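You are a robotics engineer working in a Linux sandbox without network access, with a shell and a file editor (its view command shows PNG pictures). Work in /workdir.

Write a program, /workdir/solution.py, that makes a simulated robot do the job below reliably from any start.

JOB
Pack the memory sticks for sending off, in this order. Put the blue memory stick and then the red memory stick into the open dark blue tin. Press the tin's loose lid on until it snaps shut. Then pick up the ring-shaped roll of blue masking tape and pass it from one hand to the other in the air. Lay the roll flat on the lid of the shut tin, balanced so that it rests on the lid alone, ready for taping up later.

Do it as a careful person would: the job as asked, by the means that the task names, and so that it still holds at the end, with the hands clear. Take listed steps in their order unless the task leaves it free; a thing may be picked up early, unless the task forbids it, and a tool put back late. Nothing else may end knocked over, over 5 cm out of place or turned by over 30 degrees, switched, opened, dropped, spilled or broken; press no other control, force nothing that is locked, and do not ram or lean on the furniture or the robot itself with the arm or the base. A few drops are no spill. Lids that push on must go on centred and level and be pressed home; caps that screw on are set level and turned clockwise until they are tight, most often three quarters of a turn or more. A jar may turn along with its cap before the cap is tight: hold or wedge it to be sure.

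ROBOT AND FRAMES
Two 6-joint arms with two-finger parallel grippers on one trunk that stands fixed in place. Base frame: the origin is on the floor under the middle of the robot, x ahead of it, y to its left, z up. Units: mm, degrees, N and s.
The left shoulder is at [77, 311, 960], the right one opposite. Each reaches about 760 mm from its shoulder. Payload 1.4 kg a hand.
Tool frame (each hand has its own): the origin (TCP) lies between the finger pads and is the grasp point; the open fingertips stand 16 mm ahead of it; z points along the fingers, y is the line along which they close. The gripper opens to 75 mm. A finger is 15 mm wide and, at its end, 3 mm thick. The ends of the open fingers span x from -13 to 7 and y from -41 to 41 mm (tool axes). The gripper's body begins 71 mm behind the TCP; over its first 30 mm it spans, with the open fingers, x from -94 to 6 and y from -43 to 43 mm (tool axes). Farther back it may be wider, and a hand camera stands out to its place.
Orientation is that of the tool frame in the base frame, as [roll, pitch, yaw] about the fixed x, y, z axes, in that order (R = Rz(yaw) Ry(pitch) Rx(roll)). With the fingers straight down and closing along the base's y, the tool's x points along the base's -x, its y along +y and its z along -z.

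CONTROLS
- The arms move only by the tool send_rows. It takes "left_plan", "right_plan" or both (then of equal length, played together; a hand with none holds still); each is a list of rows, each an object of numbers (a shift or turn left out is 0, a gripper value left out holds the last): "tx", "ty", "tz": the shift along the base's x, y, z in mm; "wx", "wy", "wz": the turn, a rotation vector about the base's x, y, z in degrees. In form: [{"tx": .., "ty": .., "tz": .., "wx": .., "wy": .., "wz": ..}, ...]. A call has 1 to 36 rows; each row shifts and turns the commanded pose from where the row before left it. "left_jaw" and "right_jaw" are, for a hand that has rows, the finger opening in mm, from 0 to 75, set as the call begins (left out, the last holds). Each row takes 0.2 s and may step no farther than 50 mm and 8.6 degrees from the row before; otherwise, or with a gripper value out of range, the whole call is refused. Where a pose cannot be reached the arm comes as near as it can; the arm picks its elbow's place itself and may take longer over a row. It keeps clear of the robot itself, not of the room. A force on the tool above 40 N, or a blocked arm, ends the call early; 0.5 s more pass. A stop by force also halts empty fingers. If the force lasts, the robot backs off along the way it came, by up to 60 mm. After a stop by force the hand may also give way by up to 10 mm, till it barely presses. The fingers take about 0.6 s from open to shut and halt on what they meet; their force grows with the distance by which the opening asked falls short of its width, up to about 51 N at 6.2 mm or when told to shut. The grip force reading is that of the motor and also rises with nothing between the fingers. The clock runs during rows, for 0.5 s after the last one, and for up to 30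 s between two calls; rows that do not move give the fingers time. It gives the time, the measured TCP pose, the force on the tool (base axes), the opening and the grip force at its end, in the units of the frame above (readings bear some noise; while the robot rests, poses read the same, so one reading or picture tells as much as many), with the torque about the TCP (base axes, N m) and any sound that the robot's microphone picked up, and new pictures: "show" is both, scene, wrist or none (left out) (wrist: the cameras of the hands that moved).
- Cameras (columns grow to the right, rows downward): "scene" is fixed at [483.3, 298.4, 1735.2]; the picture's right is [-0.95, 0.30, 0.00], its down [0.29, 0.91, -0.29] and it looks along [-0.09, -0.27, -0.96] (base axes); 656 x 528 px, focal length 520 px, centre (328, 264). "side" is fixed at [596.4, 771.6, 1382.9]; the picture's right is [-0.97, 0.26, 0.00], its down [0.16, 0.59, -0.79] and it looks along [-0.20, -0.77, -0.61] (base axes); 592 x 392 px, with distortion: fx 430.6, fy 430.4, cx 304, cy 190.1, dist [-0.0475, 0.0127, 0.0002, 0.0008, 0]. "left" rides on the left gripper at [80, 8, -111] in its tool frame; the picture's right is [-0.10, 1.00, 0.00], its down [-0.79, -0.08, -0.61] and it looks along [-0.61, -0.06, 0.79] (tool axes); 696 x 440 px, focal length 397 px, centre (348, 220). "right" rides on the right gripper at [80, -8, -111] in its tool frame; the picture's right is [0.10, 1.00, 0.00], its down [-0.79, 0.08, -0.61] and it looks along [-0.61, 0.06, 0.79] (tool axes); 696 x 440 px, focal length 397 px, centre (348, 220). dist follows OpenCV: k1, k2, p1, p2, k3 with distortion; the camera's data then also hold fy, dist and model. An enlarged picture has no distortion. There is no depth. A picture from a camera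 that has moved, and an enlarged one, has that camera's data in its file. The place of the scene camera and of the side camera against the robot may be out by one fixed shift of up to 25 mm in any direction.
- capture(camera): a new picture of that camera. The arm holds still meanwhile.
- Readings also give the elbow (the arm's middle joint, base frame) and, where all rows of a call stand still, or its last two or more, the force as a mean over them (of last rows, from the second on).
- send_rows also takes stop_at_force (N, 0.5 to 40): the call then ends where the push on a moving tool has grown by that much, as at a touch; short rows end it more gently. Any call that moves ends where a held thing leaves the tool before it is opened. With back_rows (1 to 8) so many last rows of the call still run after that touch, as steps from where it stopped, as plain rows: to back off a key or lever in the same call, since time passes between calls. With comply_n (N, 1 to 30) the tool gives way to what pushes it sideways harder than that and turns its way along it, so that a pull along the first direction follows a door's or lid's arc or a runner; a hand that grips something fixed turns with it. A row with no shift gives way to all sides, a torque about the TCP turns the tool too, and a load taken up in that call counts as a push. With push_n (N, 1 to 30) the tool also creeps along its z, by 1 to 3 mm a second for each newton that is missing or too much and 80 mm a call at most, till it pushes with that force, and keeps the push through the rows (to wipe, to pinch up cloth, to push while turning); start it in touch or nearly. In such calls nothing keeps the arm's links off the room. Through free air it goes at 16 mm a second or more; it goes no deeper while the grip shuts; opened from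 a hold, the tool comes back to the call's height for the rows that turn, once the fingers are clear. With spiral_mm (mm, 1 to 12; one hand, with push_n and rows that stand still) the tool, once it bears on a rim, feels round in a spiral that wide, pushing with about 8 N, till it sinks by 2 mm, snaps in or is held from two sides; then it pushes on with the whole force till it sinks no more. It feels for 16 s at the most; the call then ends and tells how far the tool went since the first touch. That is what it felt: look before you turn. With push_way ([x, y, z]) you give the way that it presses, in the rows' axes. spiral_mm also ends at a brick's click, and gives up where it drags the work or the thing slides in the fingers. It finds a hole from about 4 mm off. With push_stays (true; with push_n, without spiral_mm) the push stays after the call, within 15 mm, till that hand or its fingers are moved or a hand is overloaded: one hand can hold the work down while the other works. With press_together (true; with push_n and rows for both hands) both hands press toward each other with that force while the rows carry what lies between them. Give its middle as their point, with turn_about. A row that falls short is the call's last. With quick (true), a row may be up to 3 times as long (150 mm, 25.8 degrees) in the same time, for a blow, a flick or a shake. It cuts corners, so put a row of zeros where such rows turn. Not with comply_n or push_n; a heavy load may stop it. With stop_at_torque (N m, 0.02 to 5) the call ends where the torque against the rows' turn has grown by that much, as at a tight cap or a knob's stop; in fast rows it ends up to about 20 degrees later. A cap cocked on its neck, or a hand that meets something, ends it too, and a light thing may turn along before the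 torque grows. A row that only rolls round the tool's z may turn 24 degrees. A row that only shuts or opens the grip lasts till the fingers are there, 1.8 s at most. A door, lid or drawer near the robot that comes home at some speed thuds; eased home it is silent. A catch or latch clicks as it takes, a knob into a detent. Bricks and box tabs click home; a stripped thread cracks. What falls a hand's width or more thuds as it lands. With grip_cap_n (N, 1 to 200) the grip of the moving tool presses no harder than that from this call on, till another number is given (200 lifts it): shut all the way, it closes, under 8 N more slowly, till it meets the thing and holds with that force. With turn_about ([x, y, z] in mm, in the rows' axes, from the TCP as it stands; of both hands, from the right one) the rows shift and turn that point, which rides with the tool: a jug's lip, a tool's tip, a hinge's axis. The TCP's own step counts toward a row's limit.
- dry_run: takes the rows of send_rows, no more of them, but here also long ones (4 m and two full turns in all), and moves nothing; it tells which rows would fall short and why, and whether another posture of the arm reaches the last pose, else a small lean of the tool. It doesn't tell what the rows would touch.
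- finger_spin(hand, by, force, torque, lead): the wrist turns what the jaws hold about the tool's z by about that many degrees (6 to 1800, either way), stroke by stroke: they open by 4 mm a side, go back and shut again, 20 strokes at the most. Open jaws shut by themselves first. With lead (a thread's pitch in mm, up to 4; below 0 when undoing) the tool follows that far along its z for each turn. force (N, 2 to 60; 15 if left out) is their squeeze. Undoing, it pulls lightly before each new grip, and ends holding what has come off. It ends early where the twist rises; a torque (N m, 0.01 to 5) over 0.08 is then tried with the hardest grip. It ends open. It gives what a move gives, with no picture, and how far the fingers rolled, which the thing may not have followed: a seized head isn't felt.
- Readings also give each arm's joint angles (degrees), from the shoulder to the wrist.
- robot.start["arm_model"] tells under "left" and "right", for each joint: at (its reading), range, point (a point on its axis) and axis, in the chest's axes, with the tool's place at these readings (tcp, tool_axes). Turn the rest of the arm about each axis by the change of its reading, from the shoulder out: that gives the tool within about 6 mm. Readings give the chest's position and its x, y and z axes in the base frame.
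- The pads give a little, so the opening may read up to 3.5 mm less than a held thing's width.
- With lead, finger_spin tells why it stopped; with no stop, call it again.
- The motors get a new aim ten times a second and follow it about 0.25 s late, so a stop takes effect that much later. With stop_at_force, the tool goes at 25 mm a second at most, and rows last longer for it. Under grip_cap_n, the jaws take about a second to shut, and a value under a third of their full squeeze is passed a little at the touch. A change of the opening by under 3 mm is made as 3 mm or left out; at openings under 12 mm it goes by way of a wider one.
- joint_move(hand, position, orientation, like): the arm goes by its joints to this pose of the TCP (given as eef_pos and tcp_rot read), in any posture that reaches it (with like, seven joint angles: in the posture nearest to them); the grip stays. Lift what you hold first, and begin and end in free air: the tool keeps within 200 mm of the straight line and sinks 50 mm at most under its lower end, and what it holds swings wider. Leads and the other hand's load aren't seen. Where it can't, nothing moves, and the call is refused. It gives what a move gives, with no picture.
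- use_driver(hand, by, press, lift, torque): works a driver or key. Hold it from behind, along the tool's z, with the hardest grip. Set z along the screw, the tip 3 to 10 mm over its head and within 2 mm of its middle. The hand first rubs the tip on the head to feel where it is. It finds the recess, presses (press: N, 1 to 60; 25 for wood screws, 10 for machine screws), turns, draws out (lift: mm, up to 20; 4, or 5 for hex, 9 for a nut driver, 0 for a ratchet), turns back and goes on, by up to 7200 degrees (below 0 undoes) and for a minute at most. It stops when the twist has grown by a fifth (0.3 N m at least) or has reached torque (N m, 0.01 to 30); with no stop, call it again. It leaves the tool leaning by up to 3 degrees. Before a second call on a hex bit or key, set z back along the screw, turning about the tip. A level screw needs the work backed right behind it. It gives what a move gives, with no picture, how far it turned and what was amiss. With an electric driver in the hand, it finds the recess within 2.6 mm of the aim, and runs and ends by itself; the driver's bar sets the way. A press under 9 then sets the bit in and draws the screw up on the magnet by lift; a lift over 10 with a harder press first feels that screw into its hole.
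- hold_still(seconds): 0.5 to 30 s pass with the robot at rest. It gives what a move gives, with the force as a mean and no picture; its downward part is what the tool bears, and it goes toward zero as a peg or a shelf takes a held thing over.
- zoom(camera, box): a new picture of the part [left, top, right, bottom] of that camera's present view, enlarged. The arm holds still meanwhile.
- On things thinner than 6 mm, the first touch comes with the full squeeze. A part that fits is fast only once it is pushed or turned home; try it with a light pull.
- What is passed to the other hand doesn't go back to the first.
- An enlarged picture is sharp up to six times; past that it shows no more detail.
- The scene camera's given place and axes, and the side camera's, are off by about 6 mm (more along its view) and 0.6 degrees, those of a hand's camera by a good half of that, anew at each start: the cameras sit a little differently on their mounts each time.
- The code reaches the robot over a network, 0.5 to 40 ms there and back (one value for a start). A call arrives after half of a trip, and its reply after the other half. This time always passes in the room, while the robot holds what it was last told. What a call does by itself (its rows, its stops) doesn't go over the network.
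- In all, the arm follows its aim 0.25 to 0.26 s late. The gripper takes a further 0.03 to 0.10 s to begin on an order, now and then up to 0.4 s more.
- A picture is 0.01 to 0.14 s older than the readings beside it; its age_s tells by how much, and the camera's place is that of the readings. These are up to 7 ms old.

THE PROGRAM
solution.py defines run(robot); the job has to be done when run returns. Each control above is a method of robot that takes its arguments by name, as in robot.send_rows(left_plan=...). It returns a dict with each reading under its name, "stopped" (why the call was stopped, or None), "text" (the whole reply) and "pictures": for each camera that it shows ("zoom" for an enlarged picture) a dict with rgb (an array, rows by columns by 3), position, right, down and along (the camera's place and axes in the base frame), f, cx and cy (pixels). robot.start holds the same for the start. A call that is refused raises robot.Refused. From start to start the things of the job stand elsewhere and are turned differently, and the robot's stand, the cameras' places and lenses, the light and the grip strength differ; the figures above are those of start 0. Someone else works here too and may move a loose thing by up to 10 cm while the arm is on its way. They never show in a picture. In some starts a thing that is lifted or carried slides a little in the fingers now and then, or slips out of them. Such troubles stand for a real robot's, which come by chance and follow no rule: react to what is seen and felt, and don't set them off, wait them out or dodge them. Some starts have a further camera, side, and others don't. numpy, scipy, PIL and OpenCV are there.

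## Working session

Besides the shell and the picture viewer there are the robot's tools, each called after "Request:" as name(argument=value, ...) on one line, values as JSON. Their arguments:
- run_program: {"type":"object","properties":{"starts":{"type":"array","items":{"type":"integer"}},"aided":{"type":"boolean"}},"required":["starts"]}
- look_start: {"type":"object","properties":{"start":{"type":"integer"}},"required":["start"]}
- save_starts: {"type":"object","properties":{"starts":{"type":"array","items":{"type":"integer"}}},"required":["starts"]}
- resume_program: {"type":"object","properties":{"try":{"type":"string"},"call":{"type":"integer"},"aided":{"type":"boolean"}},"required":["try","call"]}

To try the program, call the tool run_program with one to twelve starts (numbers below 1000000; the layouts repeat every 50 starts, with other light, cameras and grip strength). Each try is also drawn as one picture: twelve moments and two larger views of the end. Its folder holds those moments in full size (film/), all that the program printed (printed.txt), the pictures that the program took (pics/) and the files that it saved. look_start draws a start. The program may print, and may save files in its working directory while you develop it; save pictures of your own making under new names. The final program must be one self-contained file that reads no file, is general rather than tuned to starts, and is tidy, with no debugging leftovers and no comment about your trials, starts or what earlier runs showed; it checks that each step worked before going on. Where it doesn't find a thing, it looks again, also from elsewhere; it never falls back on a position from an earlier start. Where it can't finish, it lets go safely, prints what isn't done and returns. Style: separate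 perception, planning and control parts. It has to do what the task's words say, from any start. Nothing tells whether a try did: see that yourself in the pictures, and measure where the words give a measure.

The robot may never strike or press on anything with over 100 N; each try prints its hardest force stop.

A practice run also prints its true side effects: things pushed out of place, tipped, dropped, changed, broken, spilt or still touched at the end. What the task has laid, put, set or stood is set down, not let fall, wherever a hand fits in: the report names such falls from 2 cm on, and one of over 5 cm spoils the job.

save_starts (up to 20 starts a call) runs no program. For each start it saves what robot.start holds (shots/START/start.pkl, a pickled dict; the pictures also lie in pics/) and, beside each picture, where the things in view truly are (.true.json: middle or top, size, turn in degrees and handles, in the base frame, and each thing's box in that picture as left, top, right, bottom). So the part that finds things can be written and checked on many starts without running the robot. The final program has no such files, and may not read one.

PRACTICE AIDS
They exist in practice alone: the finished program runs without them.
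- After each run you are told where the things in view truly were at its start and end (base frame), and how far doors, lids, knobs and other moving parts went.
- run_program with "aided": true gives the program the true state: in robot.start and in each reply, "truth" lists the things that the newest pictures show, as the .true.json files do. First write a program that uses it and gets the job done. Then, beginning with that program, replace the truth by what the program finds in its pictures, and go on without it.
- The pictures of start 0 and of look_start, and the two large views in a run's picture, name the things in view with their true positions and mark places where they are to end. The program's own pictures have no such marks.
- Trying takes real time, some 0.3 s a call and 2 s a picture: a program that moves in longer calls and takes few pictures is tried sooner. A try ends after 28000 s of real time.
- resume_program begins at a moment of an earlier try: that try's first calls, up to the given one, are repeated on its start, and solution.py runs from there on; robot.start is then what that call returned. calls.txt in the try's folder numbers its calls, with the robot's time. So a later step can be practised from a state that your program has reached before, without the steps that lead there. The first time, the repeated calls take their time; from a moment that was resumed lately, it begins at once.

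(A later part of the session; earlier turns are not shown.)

View /tmp/m.png

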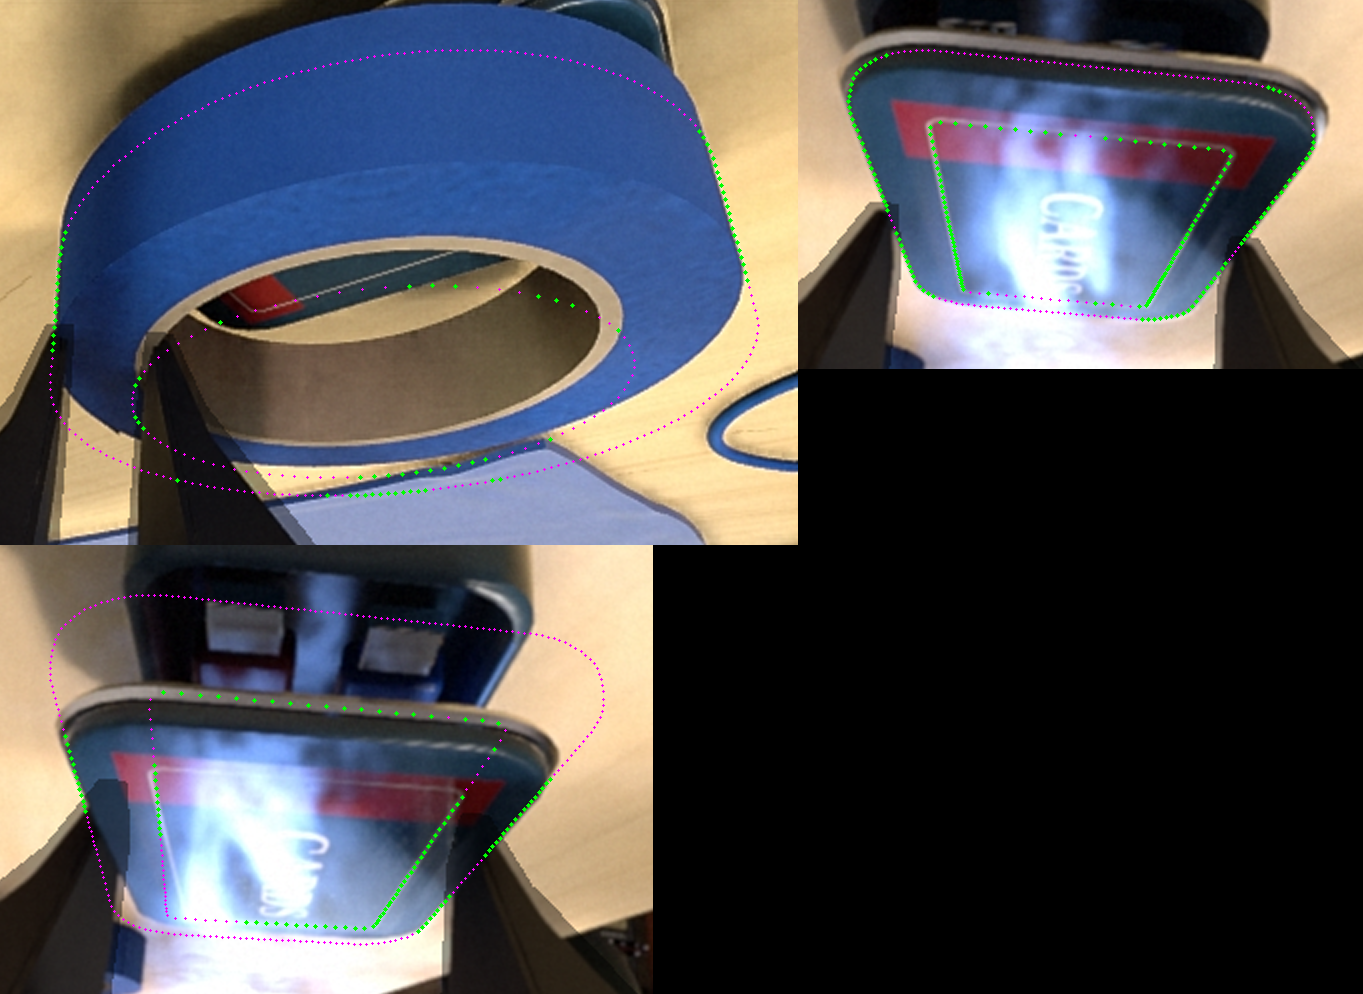

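```bash
cd /workdir && wc -l src/* && cat src/p0_head.py src/p1_shapes.py
```

```text
  182 src/p0_head.py
  232 src/p1_shapes.py
  106 src/p2_find.py
  242 src/p3_world.py
  198 src/p4_eyes.py
  338 src/p5_plan.py
   91 src/p6_arm.py
  343 src/p7_job.py
 1732 total
"""Pack two memory sticks into a tin, press its lid on and lay a roll of tape on the lid.

Units: mm, degrees, N.  Poses are 4 x 4 matrices in the base frame unless named otherwise.
Parts: geometry, perception, planning, control, and the job itself.
"""
import functools
import itertools
from dataclasses import dataclass, replace

import cv2
import numpy as np
from scipy.spatial.transform import Rotation

HANDS = ("left", "right")


class StepFailed(Exception):
    """A step did not work; the text says why."""


# ======================================================================================
# Geometry
# ======================================================================================

def turn(vector):
    """Rotation matrix of a rotation vector."""
    return cv2.Rodrigues(np.radians(np.asarray(vector, float)))[0]


def turn_vector(matrix):
    axis = np.array([matrix[2, 1] - matrix[1, 2], matrix[0, 2] - matrix[2, 0], matrix[1, 0] - matrix[0, 1]]) / 2
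    sine, cosine = np.linalg.norm(axis), (np.trace(matrix) - 1) / 2
    if cosine < -0.9:
        return Rotation.from_matrix(matrix).as_rotvec(degrees=True)
    return axis * np.degrees(np.arctan2(sine, cosine)) / max(sine, 1e-12)


def pose(position=(0, 0, 0), rotation=None):
    result = np.eye(4)
    result[:3, 3] = position
    if rotation is not None:
        result[:3, :3] = rotation
    return result


def flat_pose(x, y, z, yaw):
    return pose((x, y, z), turn((0, 0, yaw)))


def inverse(frame):
    return pose(-frame[:3, :3].T @ frame[:3, 3], frame[:3, :3].T)


def carry(frame, points):
    return np.asarray(points, float) @ frame[:3, :3].T + frame[:3, 3]


def nudged(frame, change):
    """The frame shifted by change[:3] and turned about its own origin by change[3:]."""
    return pose(frame[:3, 3] + change[:3], turn(change[3:]) @ frame[:3, :3])


def shifted(frame, shift):
    return pose(frame[:3, 3] + shift, frame[:3, :3])


def raised(frame, height):
    return shifted(frame, (0, 0, height))


def difference(goal, frame):
    """The change that nudges frame onto goal."""
    return np.r_[goal[:3, 3] - frame[:3, 3], turn_vector(goal[:3, :3] @ frame[:3, :3].T)]


def yaw_of(frame):
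    return np.degrees(np.arctan2(frame[1, 0], frame[0, 0]))


def tilt_of(frame):
    return np.degrees(np.arccos(min(1.0, abs(frame[2, 2]))))


def wrap(angle, period=360):
    return (angle + period / 2) % period - period / 2


def length(vector):
    return float(np.linalg.norm(vector))


def box(xs, ys, zs):
    return np.array(list(itertools.product(xs, ys, zs)), float)


def outside_by(x, y, size_x, size_y, radius):
    """Signed distance to a rounded rectangle."""
    dx, dy = np.abs(x) - size_x / 2 + radius, np.abs(y) - size_y / 2 + radius
    return np.hypot(np.maximum(dx, 0), np.maximum(dy, 0)) + np.minimum(np.maximum(dx, dy), 0) - radius


def rounded_loop(size_x, size_y, radius, z, spacing=2.0):
    """Points and outward normals round a rounded rectangle (a circle if radius is half the size)."""
    points, normals = [], []
    half = np.array([size_x, size_y]) / 2 - radius
    corners = half * np.array([(1, 1), (-1, 1), (-1, -1), (1, -1)])
    for k, corner in enumerate(corners):
        count = max(2, round(radius * np.pi / 2 / spacing))
        for angle in np.pi / 2 * (k + (np.arange(count) + 0.5) / count):
            normals.append((np.cos(angle), np.sin(angle)))
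            points.append(corner + radius * np.array(normals[-1]))
        side = np.round([np.cos(np.pi / 2 * (k + 1)), np.sin(np.pi / 2 * (k + 1))])
        edge = corners[(k + 1) % 4] - corner
        count = round(length(edge) / spacing)
        for part in (np.arange(count) + 0.5) / max(count, 1):
            normals.append(side)
            points.append(corner + radius * side + part * edge)
    column = np.ones((len(points), 1))
    return np.hstack([points, z * column]), np.hstack([normals, 0 * column])


def rounded_solid(size_x, size_y, radius, levels, spacing=2.0):
    """Surface points of an upright solid; levels are (inset, z)."""
    return np.vstack([rounded_loop(size_x - 2 * inset, size_y - 2 * inset,
                                   max(radius - inset, 0.1), z, spacing)[0] for inset, z in levels])


class Kinematics:
    """Closed-form model of one arm, with its link sizes taken from the robot's own description."""

    MOVING = [0, 1, 3, 4, 5, 6]

    def __init__(self, model, chest):
        points = np.array(model["point"]) + chest
        axes = np.array(model["axis"])
        upper, fore = points[3] - points[1], points[4] - points[3]
        wrist = points[5] + axes[5] * ((points[4] - points[5]) @ axes[5])
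        self.base = np.array([*points[0][:2], 0.0])
        self.sign = np.sign(axes[0][2])
        self.shoulder = np.array([length(points[1][:2] - points[0][:2]), 0, points[1][2]])
        self.links = length(upper), length(fore), length(wrist - points[4])
        self.crook = model["at"][3] - np.degrees(np.arccos(upper @ fore / length(upper) / length(fore)))
        self.wrist = np.array(model["tool_axes"]) @ (wrist - chest - model["tcp"])
        self.limits = np.array(model["range"])[self.MOVING]

    def forward(self, joints):
        heading = turn((0, 0, self.sign * joints[0]))
        pitch = joints[1] + joints[2] + joints[3]
        slopes = np.radians([joints[1], joints[1] + joints[2] - self.crook, pitch])
        wrist = self.shoulder + [np.sin(slopes) @ self.links, 0, np.cos(slopes) @ self.links]
        rotation = (heading @ turn((0, pitch, 0)) @ turn((self.sign * (joints[4] - 90), 0, 0))
                    @ turn((0, 0, self.sign * joints[5])))
        return pose(self.base + heading @ wrist - rotation @ self.wrist, rotation)

    def joints_for(self, tool):
        """Joint angles for a tool pose, or None where it is too far away."""
        upper, fore, link = self.links
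        wrist = carry(tool, self.wrist) - self.base
        heading = np.degrees(np.arctan2(wrist[1], wrist[0]))
        local = turn((0, 0, -heading)) @ tool[:3, :3]
        pitch = np.arctan2(local[0, 2], local[2, 2]) % (2 * np.pi)
        swing = np.degrees(np.arcsin(np.clip(-local[1, 2], -1, 1)))
        roll = np.degrees(np.arctan2(local[1, 0], local[1, 1]))
        out = np.hypot(wrist[0], wrist[1]) - self.shoulder[0] - link * np.sin(pitch)
        up = wrist[2] - self.shoulder[2] - link * np.cos(pitch)
        cosine = (out ** 2 + up ** 2 - upper ** 2 - fore ** 2) / (2 * upper * fore)
        if abs(cosine) > 1:
            return None
        bend = np.arccos(cosine)
        lift = np.degrees(np.arctan2(out, up) - np.arctan2(fore * np.sin(bend), upper + fore * cosine))
        elbow = np.degrees(bend) + self.crook
        return np.array([self.sign * heading, lift, elbow, np.degrees(pitch) - lift - elbow,
                         90 + self.sign * swing, self.sign * roll])

    def room(self, joints):
        """Degrees left to the nearest joint limit or to a straight elbow."""
        return min((joints - self.limits[:, 0]).min(), (self.limits[:, 1] - joints).min(),
                   (joints[2] - self.crook - 6) / 2)

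    def slack(self, tool):
        joints = self.joints_for(tool)
        return -99.0 if joints is None else self.room(joints)


# ======================================================================================
# Perception: what the things and the gripper look like
# ======================================================================================

NOMINAL_DESK_Z = 750.0      # first guess only: the hand cameras measure it
TIP = np.array([0.85, 0, 16])   # midway between the fingertips, in the tool frame
OPEN = 75.0


@dataclass
class Line:
    """A line on a thing that shows in pictures."""
    points: np.ndarray
    normals: np.ndarray
    kind: str               # "border" of the thing's colour, a "step" from dark to bright, or a bright "ridge"
    facing: float = 0       # seen only where its normal faces to (or, below 0, from) the camera by this cosine
    spread: float = 0.15    # how well the model knows its place


@dataclass
class Shape:
    """A thing, with its origin in the middle of its underside and x along its length."""
    size: tuple
    radius: float           # of its corners
    body: np.ndarray
    colour: str
    lines: tuple = ()
    outline: bool = True    # whether the silhouette of body is a dependable line
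    period: int = 360       # it looks the same when turned by this; 0 if round
    wall: float = 0.0       # thickness of its wall if it is hollow
    pieces: tuple = ()      # convex parts, if one can look through it


def make_stick(colour):
    """The coloured body lies toward +x; the metal plug takes the other 12 mm."""
    body = rounded_solid(43.5, 17.6, 1.7, [(1, 0), (0, 1), (0, 6.9), (1, 7.9)]) + (6, 0, 0)
    return Shape((56, 18, 8), 2, body, colour)


def make_roll():
    points, normals = rounded_loop(82.3, 82.3, 41.15, 24.9, 3)
    section = box((41, 56.5), (0,), (0, 25))
    pieces = [np.vstack([section @ turn((0, 0, angle + step)) for step in (0, 15)]) for angle in range(0, 360, 15)]
    return Shape((112, 112, 25), 56, rounded_solid(111.7, 111.7, 55.85, [(0, 0), (0, 24.8)], 3), "tape",
                 (Line(points, -normals, "border"),), period=0, wall=18, pieces=tuple(pieces))


SHAPES = {
    "blue stick": make_stick("blue"),
    "red stick": make_stick("red"),
    "tin": Shape((94, 59, 17), 12, rounded_solid(94, 59, 12, [(1.5, 0), (0, 2), (0, 17)]), "dark",
                 (Line(*rounded_loop(93.1, 58.0, 12, 16.2), "border", facing=-0.03),
                  Line(*rounded_loop(87.7, 52.6, 11, 15.8), "step", facing=0.35, spread=0.8),
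                  Line(*rounded_loop(88.8, 53.7, 9.8, 1.85), "step", facing=0.35, spread=0.4)),
                 outline=False, period=180, wall=3),
    "lid": Shape((96, 61, 3), 13, rounded_solid(96, 61, 13, [(0, 0), (0, 2), (1, 3)]), "dark",
                 (Line(*rounded_loop(73.6, 40.2, 2.5, 3), "ridge", spread=0.08),)),
    "shut tin": Shape((96, 61, 20), 13, rounded_solid(96, 61, 13, [(2.5, 0), (0, 17), (0, 19), (1, 20)]), "dark",
                      (Line(*rounded_loop(73.6, 40.2, 2.5, 20), "ridge", spread=0.08),
                       Line(*rounded_loop(95.6, 60.6, 13, 19.2), "border", facing=-0.03)), outline=False),
    "roll": make_roll(),
}
STICKS = ("blue stick", "red stick")
TIN_FLOOR = 4.0
TIN_MOUTH = rounded_loop(88, 53, 9.5, 16.5)[0]


def tool_pose(tip, heading, pitch, swing=0.0):
    """The tool with its fingertips at tip, pointing down and by pitch along the heading, away from its camera."""
    rotation = turn((0, 0, heading)) @ turn((swing, 0, 0)) @ turn((0, 180 - pitch, 0))
    return pose(tip - rotation @ TIP, rotation)


def finger_end(side, opening):
    """Corners of the last 21 mm of a finger, in the tool frame."""
    corners = ((5.85, 16, 2.45), (6.65, 15, 2.45), (-4.95, 16, 2.45), (6.35, -5, 6.3), (-23.1, -5, 6.3))
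    return np.array([(x, side * (opening / 2 + out), z) for x, z, thick in corners for out in (0, thick)])


def finger_root(side, opening):
    corners = ((6.4, -5, 6.3), (-23.1, -5, 6.3), (7, -45, 22), (-65, -45, 22), (7, -72, 24), (-94, -72, 24))
    return np.array([(x, side * (opening / 2 + out), z) for x, z, thick in corners for out in (0, thick)])


def gripper_parts(opening):
    """Convex pieces of the gripper, in the tool frame."""
    fingers = [part(side, opening) for part in (finger_end, finger_root) for side in (-1, 1)]
    return fingers + [box((7, -94), (-50, 50), (-61, -90)), box((-10, -78), (-34, 34), (-90, -200))]


CAMERA_BOX = box((66, 102), (-22, 22), (-100, -134))


# ======================================================================================
# Perception: pictures
# ======================================================================================

# The colours that may meet at the border of a thing; one named twice stands against any other.
BORDERS = {"blue": [("blue", "blue"), ("not wood", "wood")], "red": [("red", "red"), ("not wood", "wood")],
           "tape": [("tape", "tape"), ("dark", "wood")], "dark": [("dark", "wood")], "black": [("black", "wood")]}


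def soft(value, width):
    """A smooth step from 0 to 1 as value passes 0."""
    return (0.5 + 0.5 * np.tanh(value / (2 * width))).astype(np.float32)


def without_holes(values):
    """A colour map with the gaps filled that lettering leaves in it."""
    outlines = cv2.findContours((values > 0.5).astype(np.uint8), cv2.RETR_EXTERNAL, cv2.CHAIN_APPROX_SIMPLE)[0]
    return cv2.erode(cv2.drawContours(np.zeros_like(values), outlines, -1, 1.0, cv2.FILLED), np.ones((3, 3), np.uint8))


class Picture:
    """A camera picture with maps of the colours that matter, balanced against the desk's wood."""

    def __init__(self, data, wood=None):
        left, _, right = np.linalg.svd(np.c_[data["right"], data["down"], data["along"]])
        self.pose = pose(data["position"], left @ right)
        self.focal = np.array([data["f"], data.get("fy", data["f"])])
        self.centre = np.array([data["cx"], data["cy"]])
        self.distortion = data.get("dist")
        self.rgb = np.asarray(data["rgb"], np.float32)
        self.height, self.width = self.rgb.shape[:2]
        smooth = cv2.GaussianBlur(self.rgb, (0, 0), 0.8) + 4
        r, g, b = cv2.split(smooth)
        wooden = (r > 1.03 * g) & (r < 1.5 * g) & (g > 1.15 * b) & (g < 2.2 * b) & (r > 90)
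        if wooden.mean() > 0.03:
            wood = np.median(smooth[wooden], axis=0)
        self.wood = np.array([210.0, 175.0, 115.0]) if wood is None else wood
        r, g, b = cv2.split(np.log(smooth / self.wood).astype(np.float32))
        light = (r + g + b) / 3
        self.maps = {
            "wood": soft(0.32 - (b - r), 0.05) * soft(0.27 - (r - g), 0.04) * soft(light + 1.6, 0.1)
            * soft(r - g + 0.2, 0.04) * soft(b - r + 0.7, 0.1),
            "blue": soft(b - r - 0.85, 0.1) * soft(b - g - 0.66 + 0.3 * np.clip(light + 0.8, -1, 0), 0.04),
            "tape": soft(b - r - 0.7, 0.08) * soft(b - g - 0.55, 0.03),
            "cool": soft(b - r - 0.85, 0.1),
            "red": soft(r - g - 0.33, 0.05) * soft(r + 2.2, 0.1),
            "dark": np.maximum(soft(b - r - 0.42, 0.05), soft(-1.6 - light, 0.15)),
            "black": soft(-0.7 - light, 0.1),
            "light": light,
        }
        self.maps["not wood"] = 1 - self.maps["wood"]
        for colour in ("blue", "red"):
            self.maps[colour] = np.maximum(self.maps[colour], without_holes(self.maps[colour]) - self.maps["wood"])

    def project(self, points):
        """Pixels of points given in the camera's frame."""
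        flat = points[..., :2] / np.maximum(points[..., 2:], 1.0)
        if self.distortion is not None:
            square = np.minimum((flat ** 2).sum(-1, keepdims=True), 2.0)
            flat = flat * (1 + self.distortion[0] * square + self.distortion[1] * square ** 2)
        return flat * self.focal + self.centre

    def cover(self, parts, margin):
        """Mask of what convex parts (camera frame) hide."""
        mask = np.zeros((self.height, self.width), np.uint8)
        for part in parts:
            if part[:, 2].min() > 5:
                cv2.fillConvexPoly(mask, cv2.convexHull(self.project(part).astype(np.int32)), 1)
        return cv2.dilate(mask, np.ones((2 * margin + 1,) * 2, np.uint8))

    def shows(self, pixels, hidden):
        inside = ((pixels > 4) & (pixels < (self.width - 4, self.height - 4))).all(1)
        columns, rows = np.where(inside[:, None], pixels, 0).astype(int).T
        return inside & (hidden[rows, columns] == 0)

    def silhouette(self, body, view, spacing=3.0):
        """Points of a convex body on its silhouette, with the outward directions in the picture."""
        pixels = self.project(carry(view, body))
        first = cv2.convexHull(pixels.astype(np.float32), returnPoints=False)[:, 0]
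        second = np.roll(first, -1)
        edges = pixels[second] - pixels[first]
        sizes = np.linalg.norm(edges, axis=1) + 1e-9
        way = np.r_[0, np.cumsum(sizes)]
        spacing = max(spacing, way[-1] / 250)
        places = np.arange(spacing / 2, way[-1], spacing)
        index = np.searchsorted(way, places) - 1
        part = ((places - way[index]) / sizes[index])[:, None]
        normals = np.c_[edges[:, 1], -edges[:, 0]] / sizes[:, None]
        normals *= np.sign((normals * (pixels[first] - pixels.mean(0))).sum())
        return body[first[index]] * (1 - part) + body[second[index]] * part, normals[index]

    def line_in_view(self, line, view):
        """The points of a line that can show, with the directions across it in the picture."""
        eye = inverse(view)[:3, 3]
        rays = eye - line.points
        facing = (rays * line.normals).sum(1) / np.linalg.norm(rays, axis=1)
        keep = facing / line.facing > 1 if line.facing else np.full(len(rays), eye[2] > line.points[0, 2])
        points, normals = line.points[keep], line.normals[keep]
        pixels = self.project(carry(view, points))
        along = self.project(carry(view, points + np.cross((0, 0, 1), normals))) - pixels
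        across = np.c_[along[:, 1], -along[:, 0]] / (np.linalg.norm(along, axis=1)[:, None] + 1e-9)
        outward = self.project(carry(view, points + normals)) - pixels
        return points, across * np.sign((across * outward).sum(1))[:, None]

    @staticmethod
    def _profiles(image, pixels, across, offsets, breadth):
        along = np.c_[-across[:, 1], across[:, 0]]
        total = 0
        for step in range(-breadth, breadth + 1):
            grid = pixels[:, None] + offsets[:, None] * across[:, None] + step * along[:, None] - 0.5
            total = total + cv2.remap(image, grid.astype(np.float32), None, cv2.INTER_LINEAR,
                                      borderMode=cv2.BORDER_REPLICATE)
        return total / (2 * breadth + 1)

    def seek(self, pixels, across, reach, kind, colour):
        """Where a line truly lies across each predicted pixel, and whether it was found there."""
        offsets = np.arange(-np.ceil(reach) - 4, np.ceil(reach) + 4.1, 0.5)
        values = self._profiles(self.rgb, pixels, across, offsets, 3 if kind == "step" else 1)
        if kind == "ridge":
            values = values[..., 1:].mean(2)
            strength = values[:, 8:-8] - np.maximum(values[:, 3:-13], values[:, 13:-3])
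        elif kind == "step":
            strength = (values[:, 9:-7] - values[:, 7:-9]).sum(2) / np.sqrt(3)
        else:
            strength = np.linalg.norm(values[:, 9:-7] - values[:, 7:-9], axis=2)
        merit = strength * np.exp(-0.5 * (offsets[8:-8] / (1.5 * reach)) ** 2)
        fitting = np.full_like(strength, kind != "border")
        for pair in BORDERS[colour] if kind == "border" else ():
            inner, outer = (self._profiles(self.maps[name], pixels, across, offsets, 1) for name in pair)
            fitting = np.maximum(fitting, inner[:, 2:-14] * (1 - outer if pair[0] == pair[1] else outer)[:, 14:-2])
        peaks = (strength[:, 1:-1] >= strength[:, :-2]) & (strength[:, 1:-1] > strength[:, 2:])
        best = (peaks * (merit * fitting)[:, 1:-1]).argmax(1) + 1
        rows = np.arange(len(best))
        before, top, after = (strength[rows, best + k] for k in (-1, 0, 1))
        fine = np.clip(0.5 * (before - after) / np.minimum(before - 2 * top + after, -1e-6), -1, 1)
        found = peaks[rows, best - 1] & (top > 3) & (fitting[rows, best] > 0.35)
        return pixels + (offsets[8:-8][best] + 0.5 * fine)[:, None] * across, found
```

```bash
cd /workdir && cat src/p2_find.py src/p3_world.py
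```

```text
# ======================================================================================
# Perception: finding things roughly
# ======================================================================================

@dataclass
class Sighting:
    frame: np.ndarray
    score: float


class TopView:
    """A picture's colour maps as seen from straight above, on a level plane."""

    def __init__(self, picture, camera, hidden, area, z, cell):
        (x0, x1), (y0, y1) = area
        self.x, self.y = np.meshgrid(np.arange(x0, x1, cell), np.arange(y0, y1, cell))
        self.eye, self.z, self.cell = camera[:3, 3], z, cell
        points = carry(inverse(camera), np.dstack([self.x, self.y, np.full_like(self.x, z)]))
        grid = (picture.project(points) - 0.5).astype(np.float32)
        self.seen = cv2.remap((hidden == 0).astype(np.float32), grid, None, cv2.INTER_NEAREST)
        self.seen[points[..., 2] < 30] = 0
        self.maps = {name: cv2.remap(values, grid, None, cv2.INTER_LINEAR)
                     for name, values in picture.maps.items()}

    def evidence(self, name, on_desk):
        """For each region of a thing's pattern: its weight and a map from -1 (against) to 1 (for)."""
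        maps = self.maps
        own = maps[SHAPES[name].colour]
        if name == "roll":
            return {"face": (0.55, 2 * own - 1), "around": (0.3, 1 - 2 * own), "bore": (0.15, 1 - 2 * own)}
        around = maps["wood"] - own if on_desk else 1 - 2 * own
        if name in ("lid", "shut tin"):
            face = 1 - 2 * (maps["wood"] + maps["red"] + maps["blue"])
            return {"face": (0.3, face), "band": (0.4, 2 * maps["red"] - 1), "around": (0.3, around)}
        if name == "tin":
            return {"face": (0.55, own + maps["red"] - maps["wood"]), "around": (0.45, around)}
        stroke = np.ones((int(3 / self.cell) * 2 + 1,) * 2, np.uint8)
        writing = cv2.morphologyEx(maps["light"], cv2.MORPH_TOPHAT, stroke)
        return {"face": (0.4, 2 * own - 1), "label": (0.2, np.minimum(6 * writing, 1) - 2 * maps["wood"]),
                "plug": (0.1, 1 - 2 * (maps["wood"] + maps["red"] + maps["cool"])),
                "around": (0.3, maps["wood"] - maps["red"] - maps["tape"] if on_desk else around)}

    def pattern(self, name, yaw, smear):
        """Masks of a thing's regions; smear is where its foot shows against its top."""
        size_x, size_y, _ = SHAPES[name].size
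        half = int((np.hypot(size_x, size_y) / 2 + 8 + length(smear)) / self.cell)
        x, y = np.meshgrid(*[np.arange(-half, half + 1) * self.cell] * 2)
        cos, sin = np.cos(np.radians(yaw)), np.sin(np.radians(yaw))

        def local(part):
            dx, dy = x - part * smear[0], y - part * smear[1]
            return cos * dx + sin * dy, cos * dy - sin * dx

        def edge(u, v):
            if "stick" in name:
                return np.minimum(outside_by(u - 6, v, 44, 18, 2), outside_by(u + 22, v, 12, 12, 1))
            return outside_by(u, v, size_x, size_y, SHAPES[name].radius)

        u, v = local(0)
        top = edge(u, v)
        whole = np.min([edge(*local(part)) for part in (0, 0.5, 1)], axis=0)
        regions = {"face": top < -1, "around": (whole > 1.5) & (whole < 7)}
        if name == "roll":
            regions["face"] &= top > -14
            regions["bore"] = (top < -17) & (top > -26)
        elif name in ("lid", "shut tin"):
            band = outside_by(u + 32.7, v, 14.5, 48, 0)
            regions["band"] = band < -1
            regions["face"] &= band > 2
        elif name == "tin":
            regions["face"] &= top > -12
        else:
            regions["label"] = outside_by(u - 6, v, 32, 8, 0) < 0
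            regions["plug"] = regions["face"] & (u < -18)
            regions["face"] &= (u > -15) & ~regions["label"]
        return regions

    def search(self, name, allowed, count=1, on_desk=True):
        """The best places of a thing whose top lies in this plane, best first."""
        shape = SHAPES[name]
        height = shape.size[2]
        middle = np.array([self.x.mean(), self.y.mean()])
        smear = (self.eye[:2] - middle) * height / max(self.eye[2] - self.z + height, 30)
        evidence = {region: (weight, (np.clip(values, -1, 1) * self.seen).astype(np.float32))
                    for region, (weight, values) in self.evidence(name, on_desk).items()}
        yaws = np.arange(0, shape.period, 10.0) if shape.period else np.zeros(1)
        scores = []
        for yaw in yaws:
            means = {region: cv2.filter2D(evidence[region][1], -1, mask.astype(np.float32) / max(mask.sum(), 1),
                                          borderType=cv2.BORDER_CONSTANT)
                     for region, mask in self.pattern(name, yaw, smear).items()}
            total = sum(evidence[region][0] * mean for region, mean in means.items())
            scores.append(0.7 * total + 0.3 * np.minimum(means["face"], means["around"]))
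        scores = np.array(scores)
        peaks = np.where(allowed(self.x, self.y), scores.max(0), -1)
        sightings = []
        for _ in range(count):
            row, column = np.unravel_index(peaks.argmax(), peaks.shape)
            x, y, k = self.x[row, column], self.y[row, column], scores[:, row, column].argmax()
            before, best, after = scores[[k - 1, k, (k + 1) % len(yaws)], row, column]
            yaw = yaws[k] + 5 * (before - after) / min(before - 2 * best + after, -1e-6)
            sightings.append(Sighting(flat_pose(x, y, self.z - height, yaw), float(peaks[row, column])))
            peaks[np.hypot(self.x - x, self.y - y) < 40] = -1
        return sightings


# ======================================================================================
# Perception: measuring things exactly
# ======================================================================================

# Spreads of a thing's pose (x, y, z and the turns about them).
ROUGH = np.array([40, 40, 0.1, 0.1, 0.1, 30])       # flat, but otherwise hardly known
NUDGED = np.array([2, 2, 0, 0, 0, 2.5])             # it may have been touched
LOOSE = np.array([2, 2, 2, 3, 3, 3])                # between the fingers, or not surely flat
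SLIPPED = np.array([6, 0.5, 6, 2, 12, 2])           # it may have slid between the fingers


@dataclass
class Fit:
    """A thing's pose in a camera's frame, and what its lines in the picture tell about that pose."""
    view: np.ndarray
    information: np.ndarray
    gradient: np.ndarray
    count: int              # points of its lines that were found where they belong
    support: float          # their share of those that should show


def thing_lines(picture, name, view):
    shape = SHAPES[name]
    lines = [(*picture.line_in_view(line, view), line.kind, shape.colour, line.spread) for line in shape.lines]
    if shape.outline:
        lines.append((*picture.silhouette(shape.body, view), "border", shape.colour, 0.15))
    return lines


def finger_lines(picture, opening, view):
    lines = []
    for side in (-1, 1):
        points, across = picture.silhouette(finger_end(side, opening), view, 2.0)
        lines.append((points[points[:, 2] > -2], across[points[:, 2] > -2], "border", "black", 0.05))
    return lines


def weigh_matches(picture, view, matches, scale):
    """Robust normal equations for a nudge of view; each line may lie a little off as a whole."""
    information, gradient, count = np.zeros((6, 6)), np.zeros(6), 0
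    for points, across, targets, spread in matches:
        seen = carry(view, points)
        misses = ((targets - picture.project(seen)) * across).sum(1)
        zoom = picture.focal[0] / seen[:, 2:]
        push = zoom * np.c_[across, -(across * seen[:, :2]).sum(1) / seen[:, 2]]
        slopes = np.c_[push, np.radians(np.cross(seen - view[:3, 3], push)), np.ones(len(seen))]
        weights = 1 / (1 + (misses / scale) ** 2) ** 2 / max(1, len(seen) / 40) / (0.3 + spread) ** 2
        normal, pull = slopes.T @ (weights[:, None] * slopes), slopes.T @ (weights * misses)
        firmness = normal[6, 6] + 1 / ((spread * zoom.mean()) ** 2 + 0.15 ** 2)
        information += normal[:6, :6] - np.outer(normal[:6, 6], normal[:6, 6]) / firmness
        gradient += pull[:6] - normal[:6, 6] * pull[6] / firmness
        count += int((np.abs(misses - pull[6] / firmness) < 1 + spread * zoom.mean()).sum())
    return information, gradient, count


def fit_lines(picture, lines_at, hidden, start, expected, covariance, reach):
    """Moves a model from start till its lines lie on those in the picture."""
    view, firmness = start, np.linalg.inv(covariance + 1e-4 * np.eye(6))
    for reach in np.geomspace(max(reach, 3), 2.5, 5):
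        matches, due = [], 0
        for points, across, kind, colour, spread in lines_at(view):
            pixels = picture.project(carry(view, points))
            shown = picture.shows(pixels, hidden)
            if shown.sum() >= 5:
                targets, found = picture.seek(pixels[shown], across[shown], reach, kind, colour)
                due += shown.sum()
                if found.any():
                    matches.append((points[shown][found], across[shown][found], targets[found], spread))
        for scale in reach * np.array([1, 0.7, 0.5, 0.4]):
            information, gradient, _ = weigh_matches(picture, view, matches, scale)
            view = nudged(view, np.linalg.solve(information + firmness,
                                                gradient + firmness @ difference(expected, view)))
    information, gradient, count = weigh_matches(picture, view, matches, 1.0)
    return Fit(view, information, gradient, count, count / max(due, 1))


class World:
    """A Kalman filter over where the things lie and how far the arms' readings and the cameras are out."""

    JOINTS = np.array([1.0, 1.5, 2.5, 3.0, 1.5, 2.5])       # error of the joint readings
    DRIFT = np.array([0.12, 0.12, 0.15, 0.4, 0.3, 0.4])     # its change from one posture to another
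    WOBBLE = np.array([1.4, 1.4, 1.4, 0.4, 0.4, 0.4])       # error of the tool that changes as it moves
    HAND_MOUNT = np.array([4, 4, 4, 0.4, 0.4, 0.4])         # error of a camera's given place
    FIXED_MOUNT = np.array([18, 18, 18, 0.7, 0.7, 0.7])

    def __init__(self, start):
        chest = np.array(start["chest position"])
        self.kinematics = {hand: Kinematics(start["arm_model"][hand], chest) for hand in HANDS}
        self.fixed_cameras = [camera for camera in ("scene", "side") if camera in start["pictures"]]
        spreads = {"desk": [5.0], **{name: ROUGH for name in SHAPES}}
        spreads.update({(camera, "mount"): self.FIXED_MOUNT for camera in self.fixed_cameras})
        for hand in HANDS:
            spreads.update({(hand, "joints"): self.JOINTS, (hand, "wobble"): self.WOBBLE,
                            (hand, "mount"): self.HAND_MOUNT})
        ends = np.cumsum([len(spread) for spread in spreads.values()])
        self.part = {key: slice(end - len(spreads[key]), end) for key, end in zip(spreads, ends)}
        self.state = np.zeros(ends[-1])
        self.covariance = np.diag(np.concatenate(list(spreads.values())) ** 2)
        self.anchors = {}       # for each thing: what bears it (the desk, a hand, the tin) and its pose there
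        self.readings, self.joints, self.openings, self.elbows = {}, {}, {}, {}
        self.note(start)
        self.measured_at = dict(self.joints)
        self.mounts = {camera: Picture(start["pictures"][camera]).pose for camera in (*HANDS, *self.fixed_cameras)}
        for hand in HANDS:
            self.mounts[hand] = inverse(self.readings[hand]) @ self.mounts[hand]
            self._bound_errors(hand)

    def _bound_errors(self, hand):
        """The joints' errors largely cancel at the fingertips, which lie within millimetres of their reading."""
        arm = self.kinematics[hand]
        joints = arm.joints_for(tool_pose(arm.base + (420, 0, NOMINAL_DESK_Z), 0, 15))
        near = Fit(arm.forward(joints), np.diag([1, 1, 1, 0, 0, 0]) / 4.0 ** 2, np.zeros(6), 0, 1.0)
        self.absorb(lambda state: arm.forward(joints + self.joint_errors(hand, state)), near)

    def note(self, reply):
        for hand in HANDS:
            rotation = Rotation.from_euler("xyz", reply[f"{hand}_tcp_rot"], degrees=True).as_matrix()
            self.joints[hand] = np.array(reply[f"{hand}_joint angles"])[Kinematics.MOVING]
            self.note_reading(hand, pose(reply[f"{hand}_eef_pos"], rotation))
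            self.openings[hand] = reply[f"{hand}_opening"]
            self.elbows[hand] = np.array(reply[f"{hand}_elbow"])

    def note_reading(self, hand, reading):
        self.readings[hand] = reading
        joints = self.kinematics[hand].joints_for(reading)
        if joints is not None:
            self.joints[hand] = joints

    def _value(self, key, state=None):
        return (self.state if state is None else state)[self.part[key]]

    def desk(self, state=None):
        return NOMINAL_DESK_Z + self._value("desk", state)[0]

    def joint_errors(self, hand, state=None):
        return self._value((hand, "joints"), state)

    def tool(self, hand, state=None):
        frame = self.kinematics[hand].forward(self.joints[hand] + self.joint_errors(hand, state))
        return nudged(frame, self._value((hand, "wobble"), state))

    def joints_for(self, hand, tool):
        """The joint readings at which the tool truly has this pose; None if it is too far away."""
        joints = self.kinematics[hand].joints_for(nudged(tool, -self._value((hand, "wobble"))))
        return None if joints is None else joints - self.joint_errors(hand)

    def slack(self, hand, tool):
        joints = self.joints_for(hand, tool)
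        return -99.0 if joints is None else self.kinematics[hand].room(joints)

    def wrist_as_read(self, hand, tool):
        """Where the robot takes a wrist to be when the tool truly has this pose."""
        arm = self.kinematics[hand]
        return carry(arm.forward(self.joints_for(hand, tool)), arm.wrist)

    def mount(self, camera, state=None):
        return nudged(self.mounts[camera], self._value((camera, "mount"), state))

    def camera(self, camera, state=None):
        mount = self.mount(camera, state)
        return self.tool(camera, state) @ mount if camera in HANDS else mount

    def frame(self, name, state=None):
        """The pose of the desk's top, of a hand or of a thing."""
        if name == "desk":
            return pose((0, 0, self.desk(state)))
        if name in HANDS:
            return self.tool(name, state)
        return self.frame(self.bearer(name), state) @ self.on_bearer(name, state)

    def bearer(self, name):
        return self.anchors[name][0] if name in self.anchors else None

    def on_bearer(self, name, state=None):
        return nudged(self.anchors[name][1], self._value(name, state))

    def moves_with(self, name, other):
        return name == other or name in self.anchors and self.moves_with(self.bearer(name), other)

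    def load(self, hand):
        return next((name for name in self.anchors if self.bearer(name) == hand), None)

    def put(self, name, frame, bearer, spread):
        """Begins anew with a thing at this pose."""
        self.anchors[name] = bearer, inverse(self.frame(bearer)) @ frame
        part = self.part[name]
        self.state[part] = self.covariance[part, :] = self.covariance[:, part] = 0
        self.loosen(name, spread)

    def forget(self, name):
        for other in [other for other in self.anchors if self.bearer(other) == name]:
            self.forget(other)
        self.anchors.pop(name, None)

    def loosen(self, key, spread):
        self.covariance[self.part[key], self.part[key]] += np.diag(np.square(spread))

    def allow_for_motion(self):
        """What was learned about an arm fades as its posture changes."""
        for hand in HANDS:
            way = np.abs(self.joints[hand] - self.measured_at[hand]).max()
            if way > 0.2:
                kept, part = 0.93 * np.exp(-way / 25), self.part[hand, "wobble"]
                self.state[part] *= kept
                self.covariance[part, :] *= kept
                self.covariance[:, part] *= kept
                self.loosen((hand, "wobble"), self.WOBBLE * np.sqrt(1 - kept ** 2))
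                self.loosen((hand, "joints"), self.DRIFT * np.sqrt(min(way, 90) / 60))
                self.measured_at[hand] = self.joints[hand]

    def view_of(self, name, camera):
        return lambda state: inverse(self.camera(camera, state)) @ self.frame(name, state)

    @staticmethod
    def _slopes(view_at, state):
        view = view_at(state)
        return np.array([difference(view_at(state + 0.01 * unit), view) / 0.01 for unit in np.eye(len(state))]).T

    def expect(self, view_at):
        """The pose that view_at gives for the present state, and its covariance."""
        slopes = self._slopes(view_at, self.state)
        return view_at(self.state), slopes @ self.covariance @ slopes.T

    @staticmethod
    def surprise(fit, view, covariance):
        """By how many standard deviations a fit departs from an expected pose."""
        information = fit.information + 1e-4 * np.eye(6)
        pull = fit.gradient - fit.information @ difference(view, fit.view)
        return np.sqrt(abs(pull @ np.linalg.solve(information + information @ covariance @ information, pull)))

    def absorb(self, view_at, fit):
        state = self.state
        for _ in range(2):
            slopes = self._slopes(view_at, state)
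            miss = difference(view_at(state), fit.view) + slopes @ (self.state - state)
            spread = self.covariance @ slopes.T
            gain = spread @ np.linalg.inv(np.eye(6) + fit.information @ slopes @ spread)
            state = self.state + gain @ (fit.gradient - fit.information @ miss)
        covariance = self.covariance - gain @ fit.information @ spread.T
        self.state, self.covariance = state, (covariance + covariance.T) / 2
```

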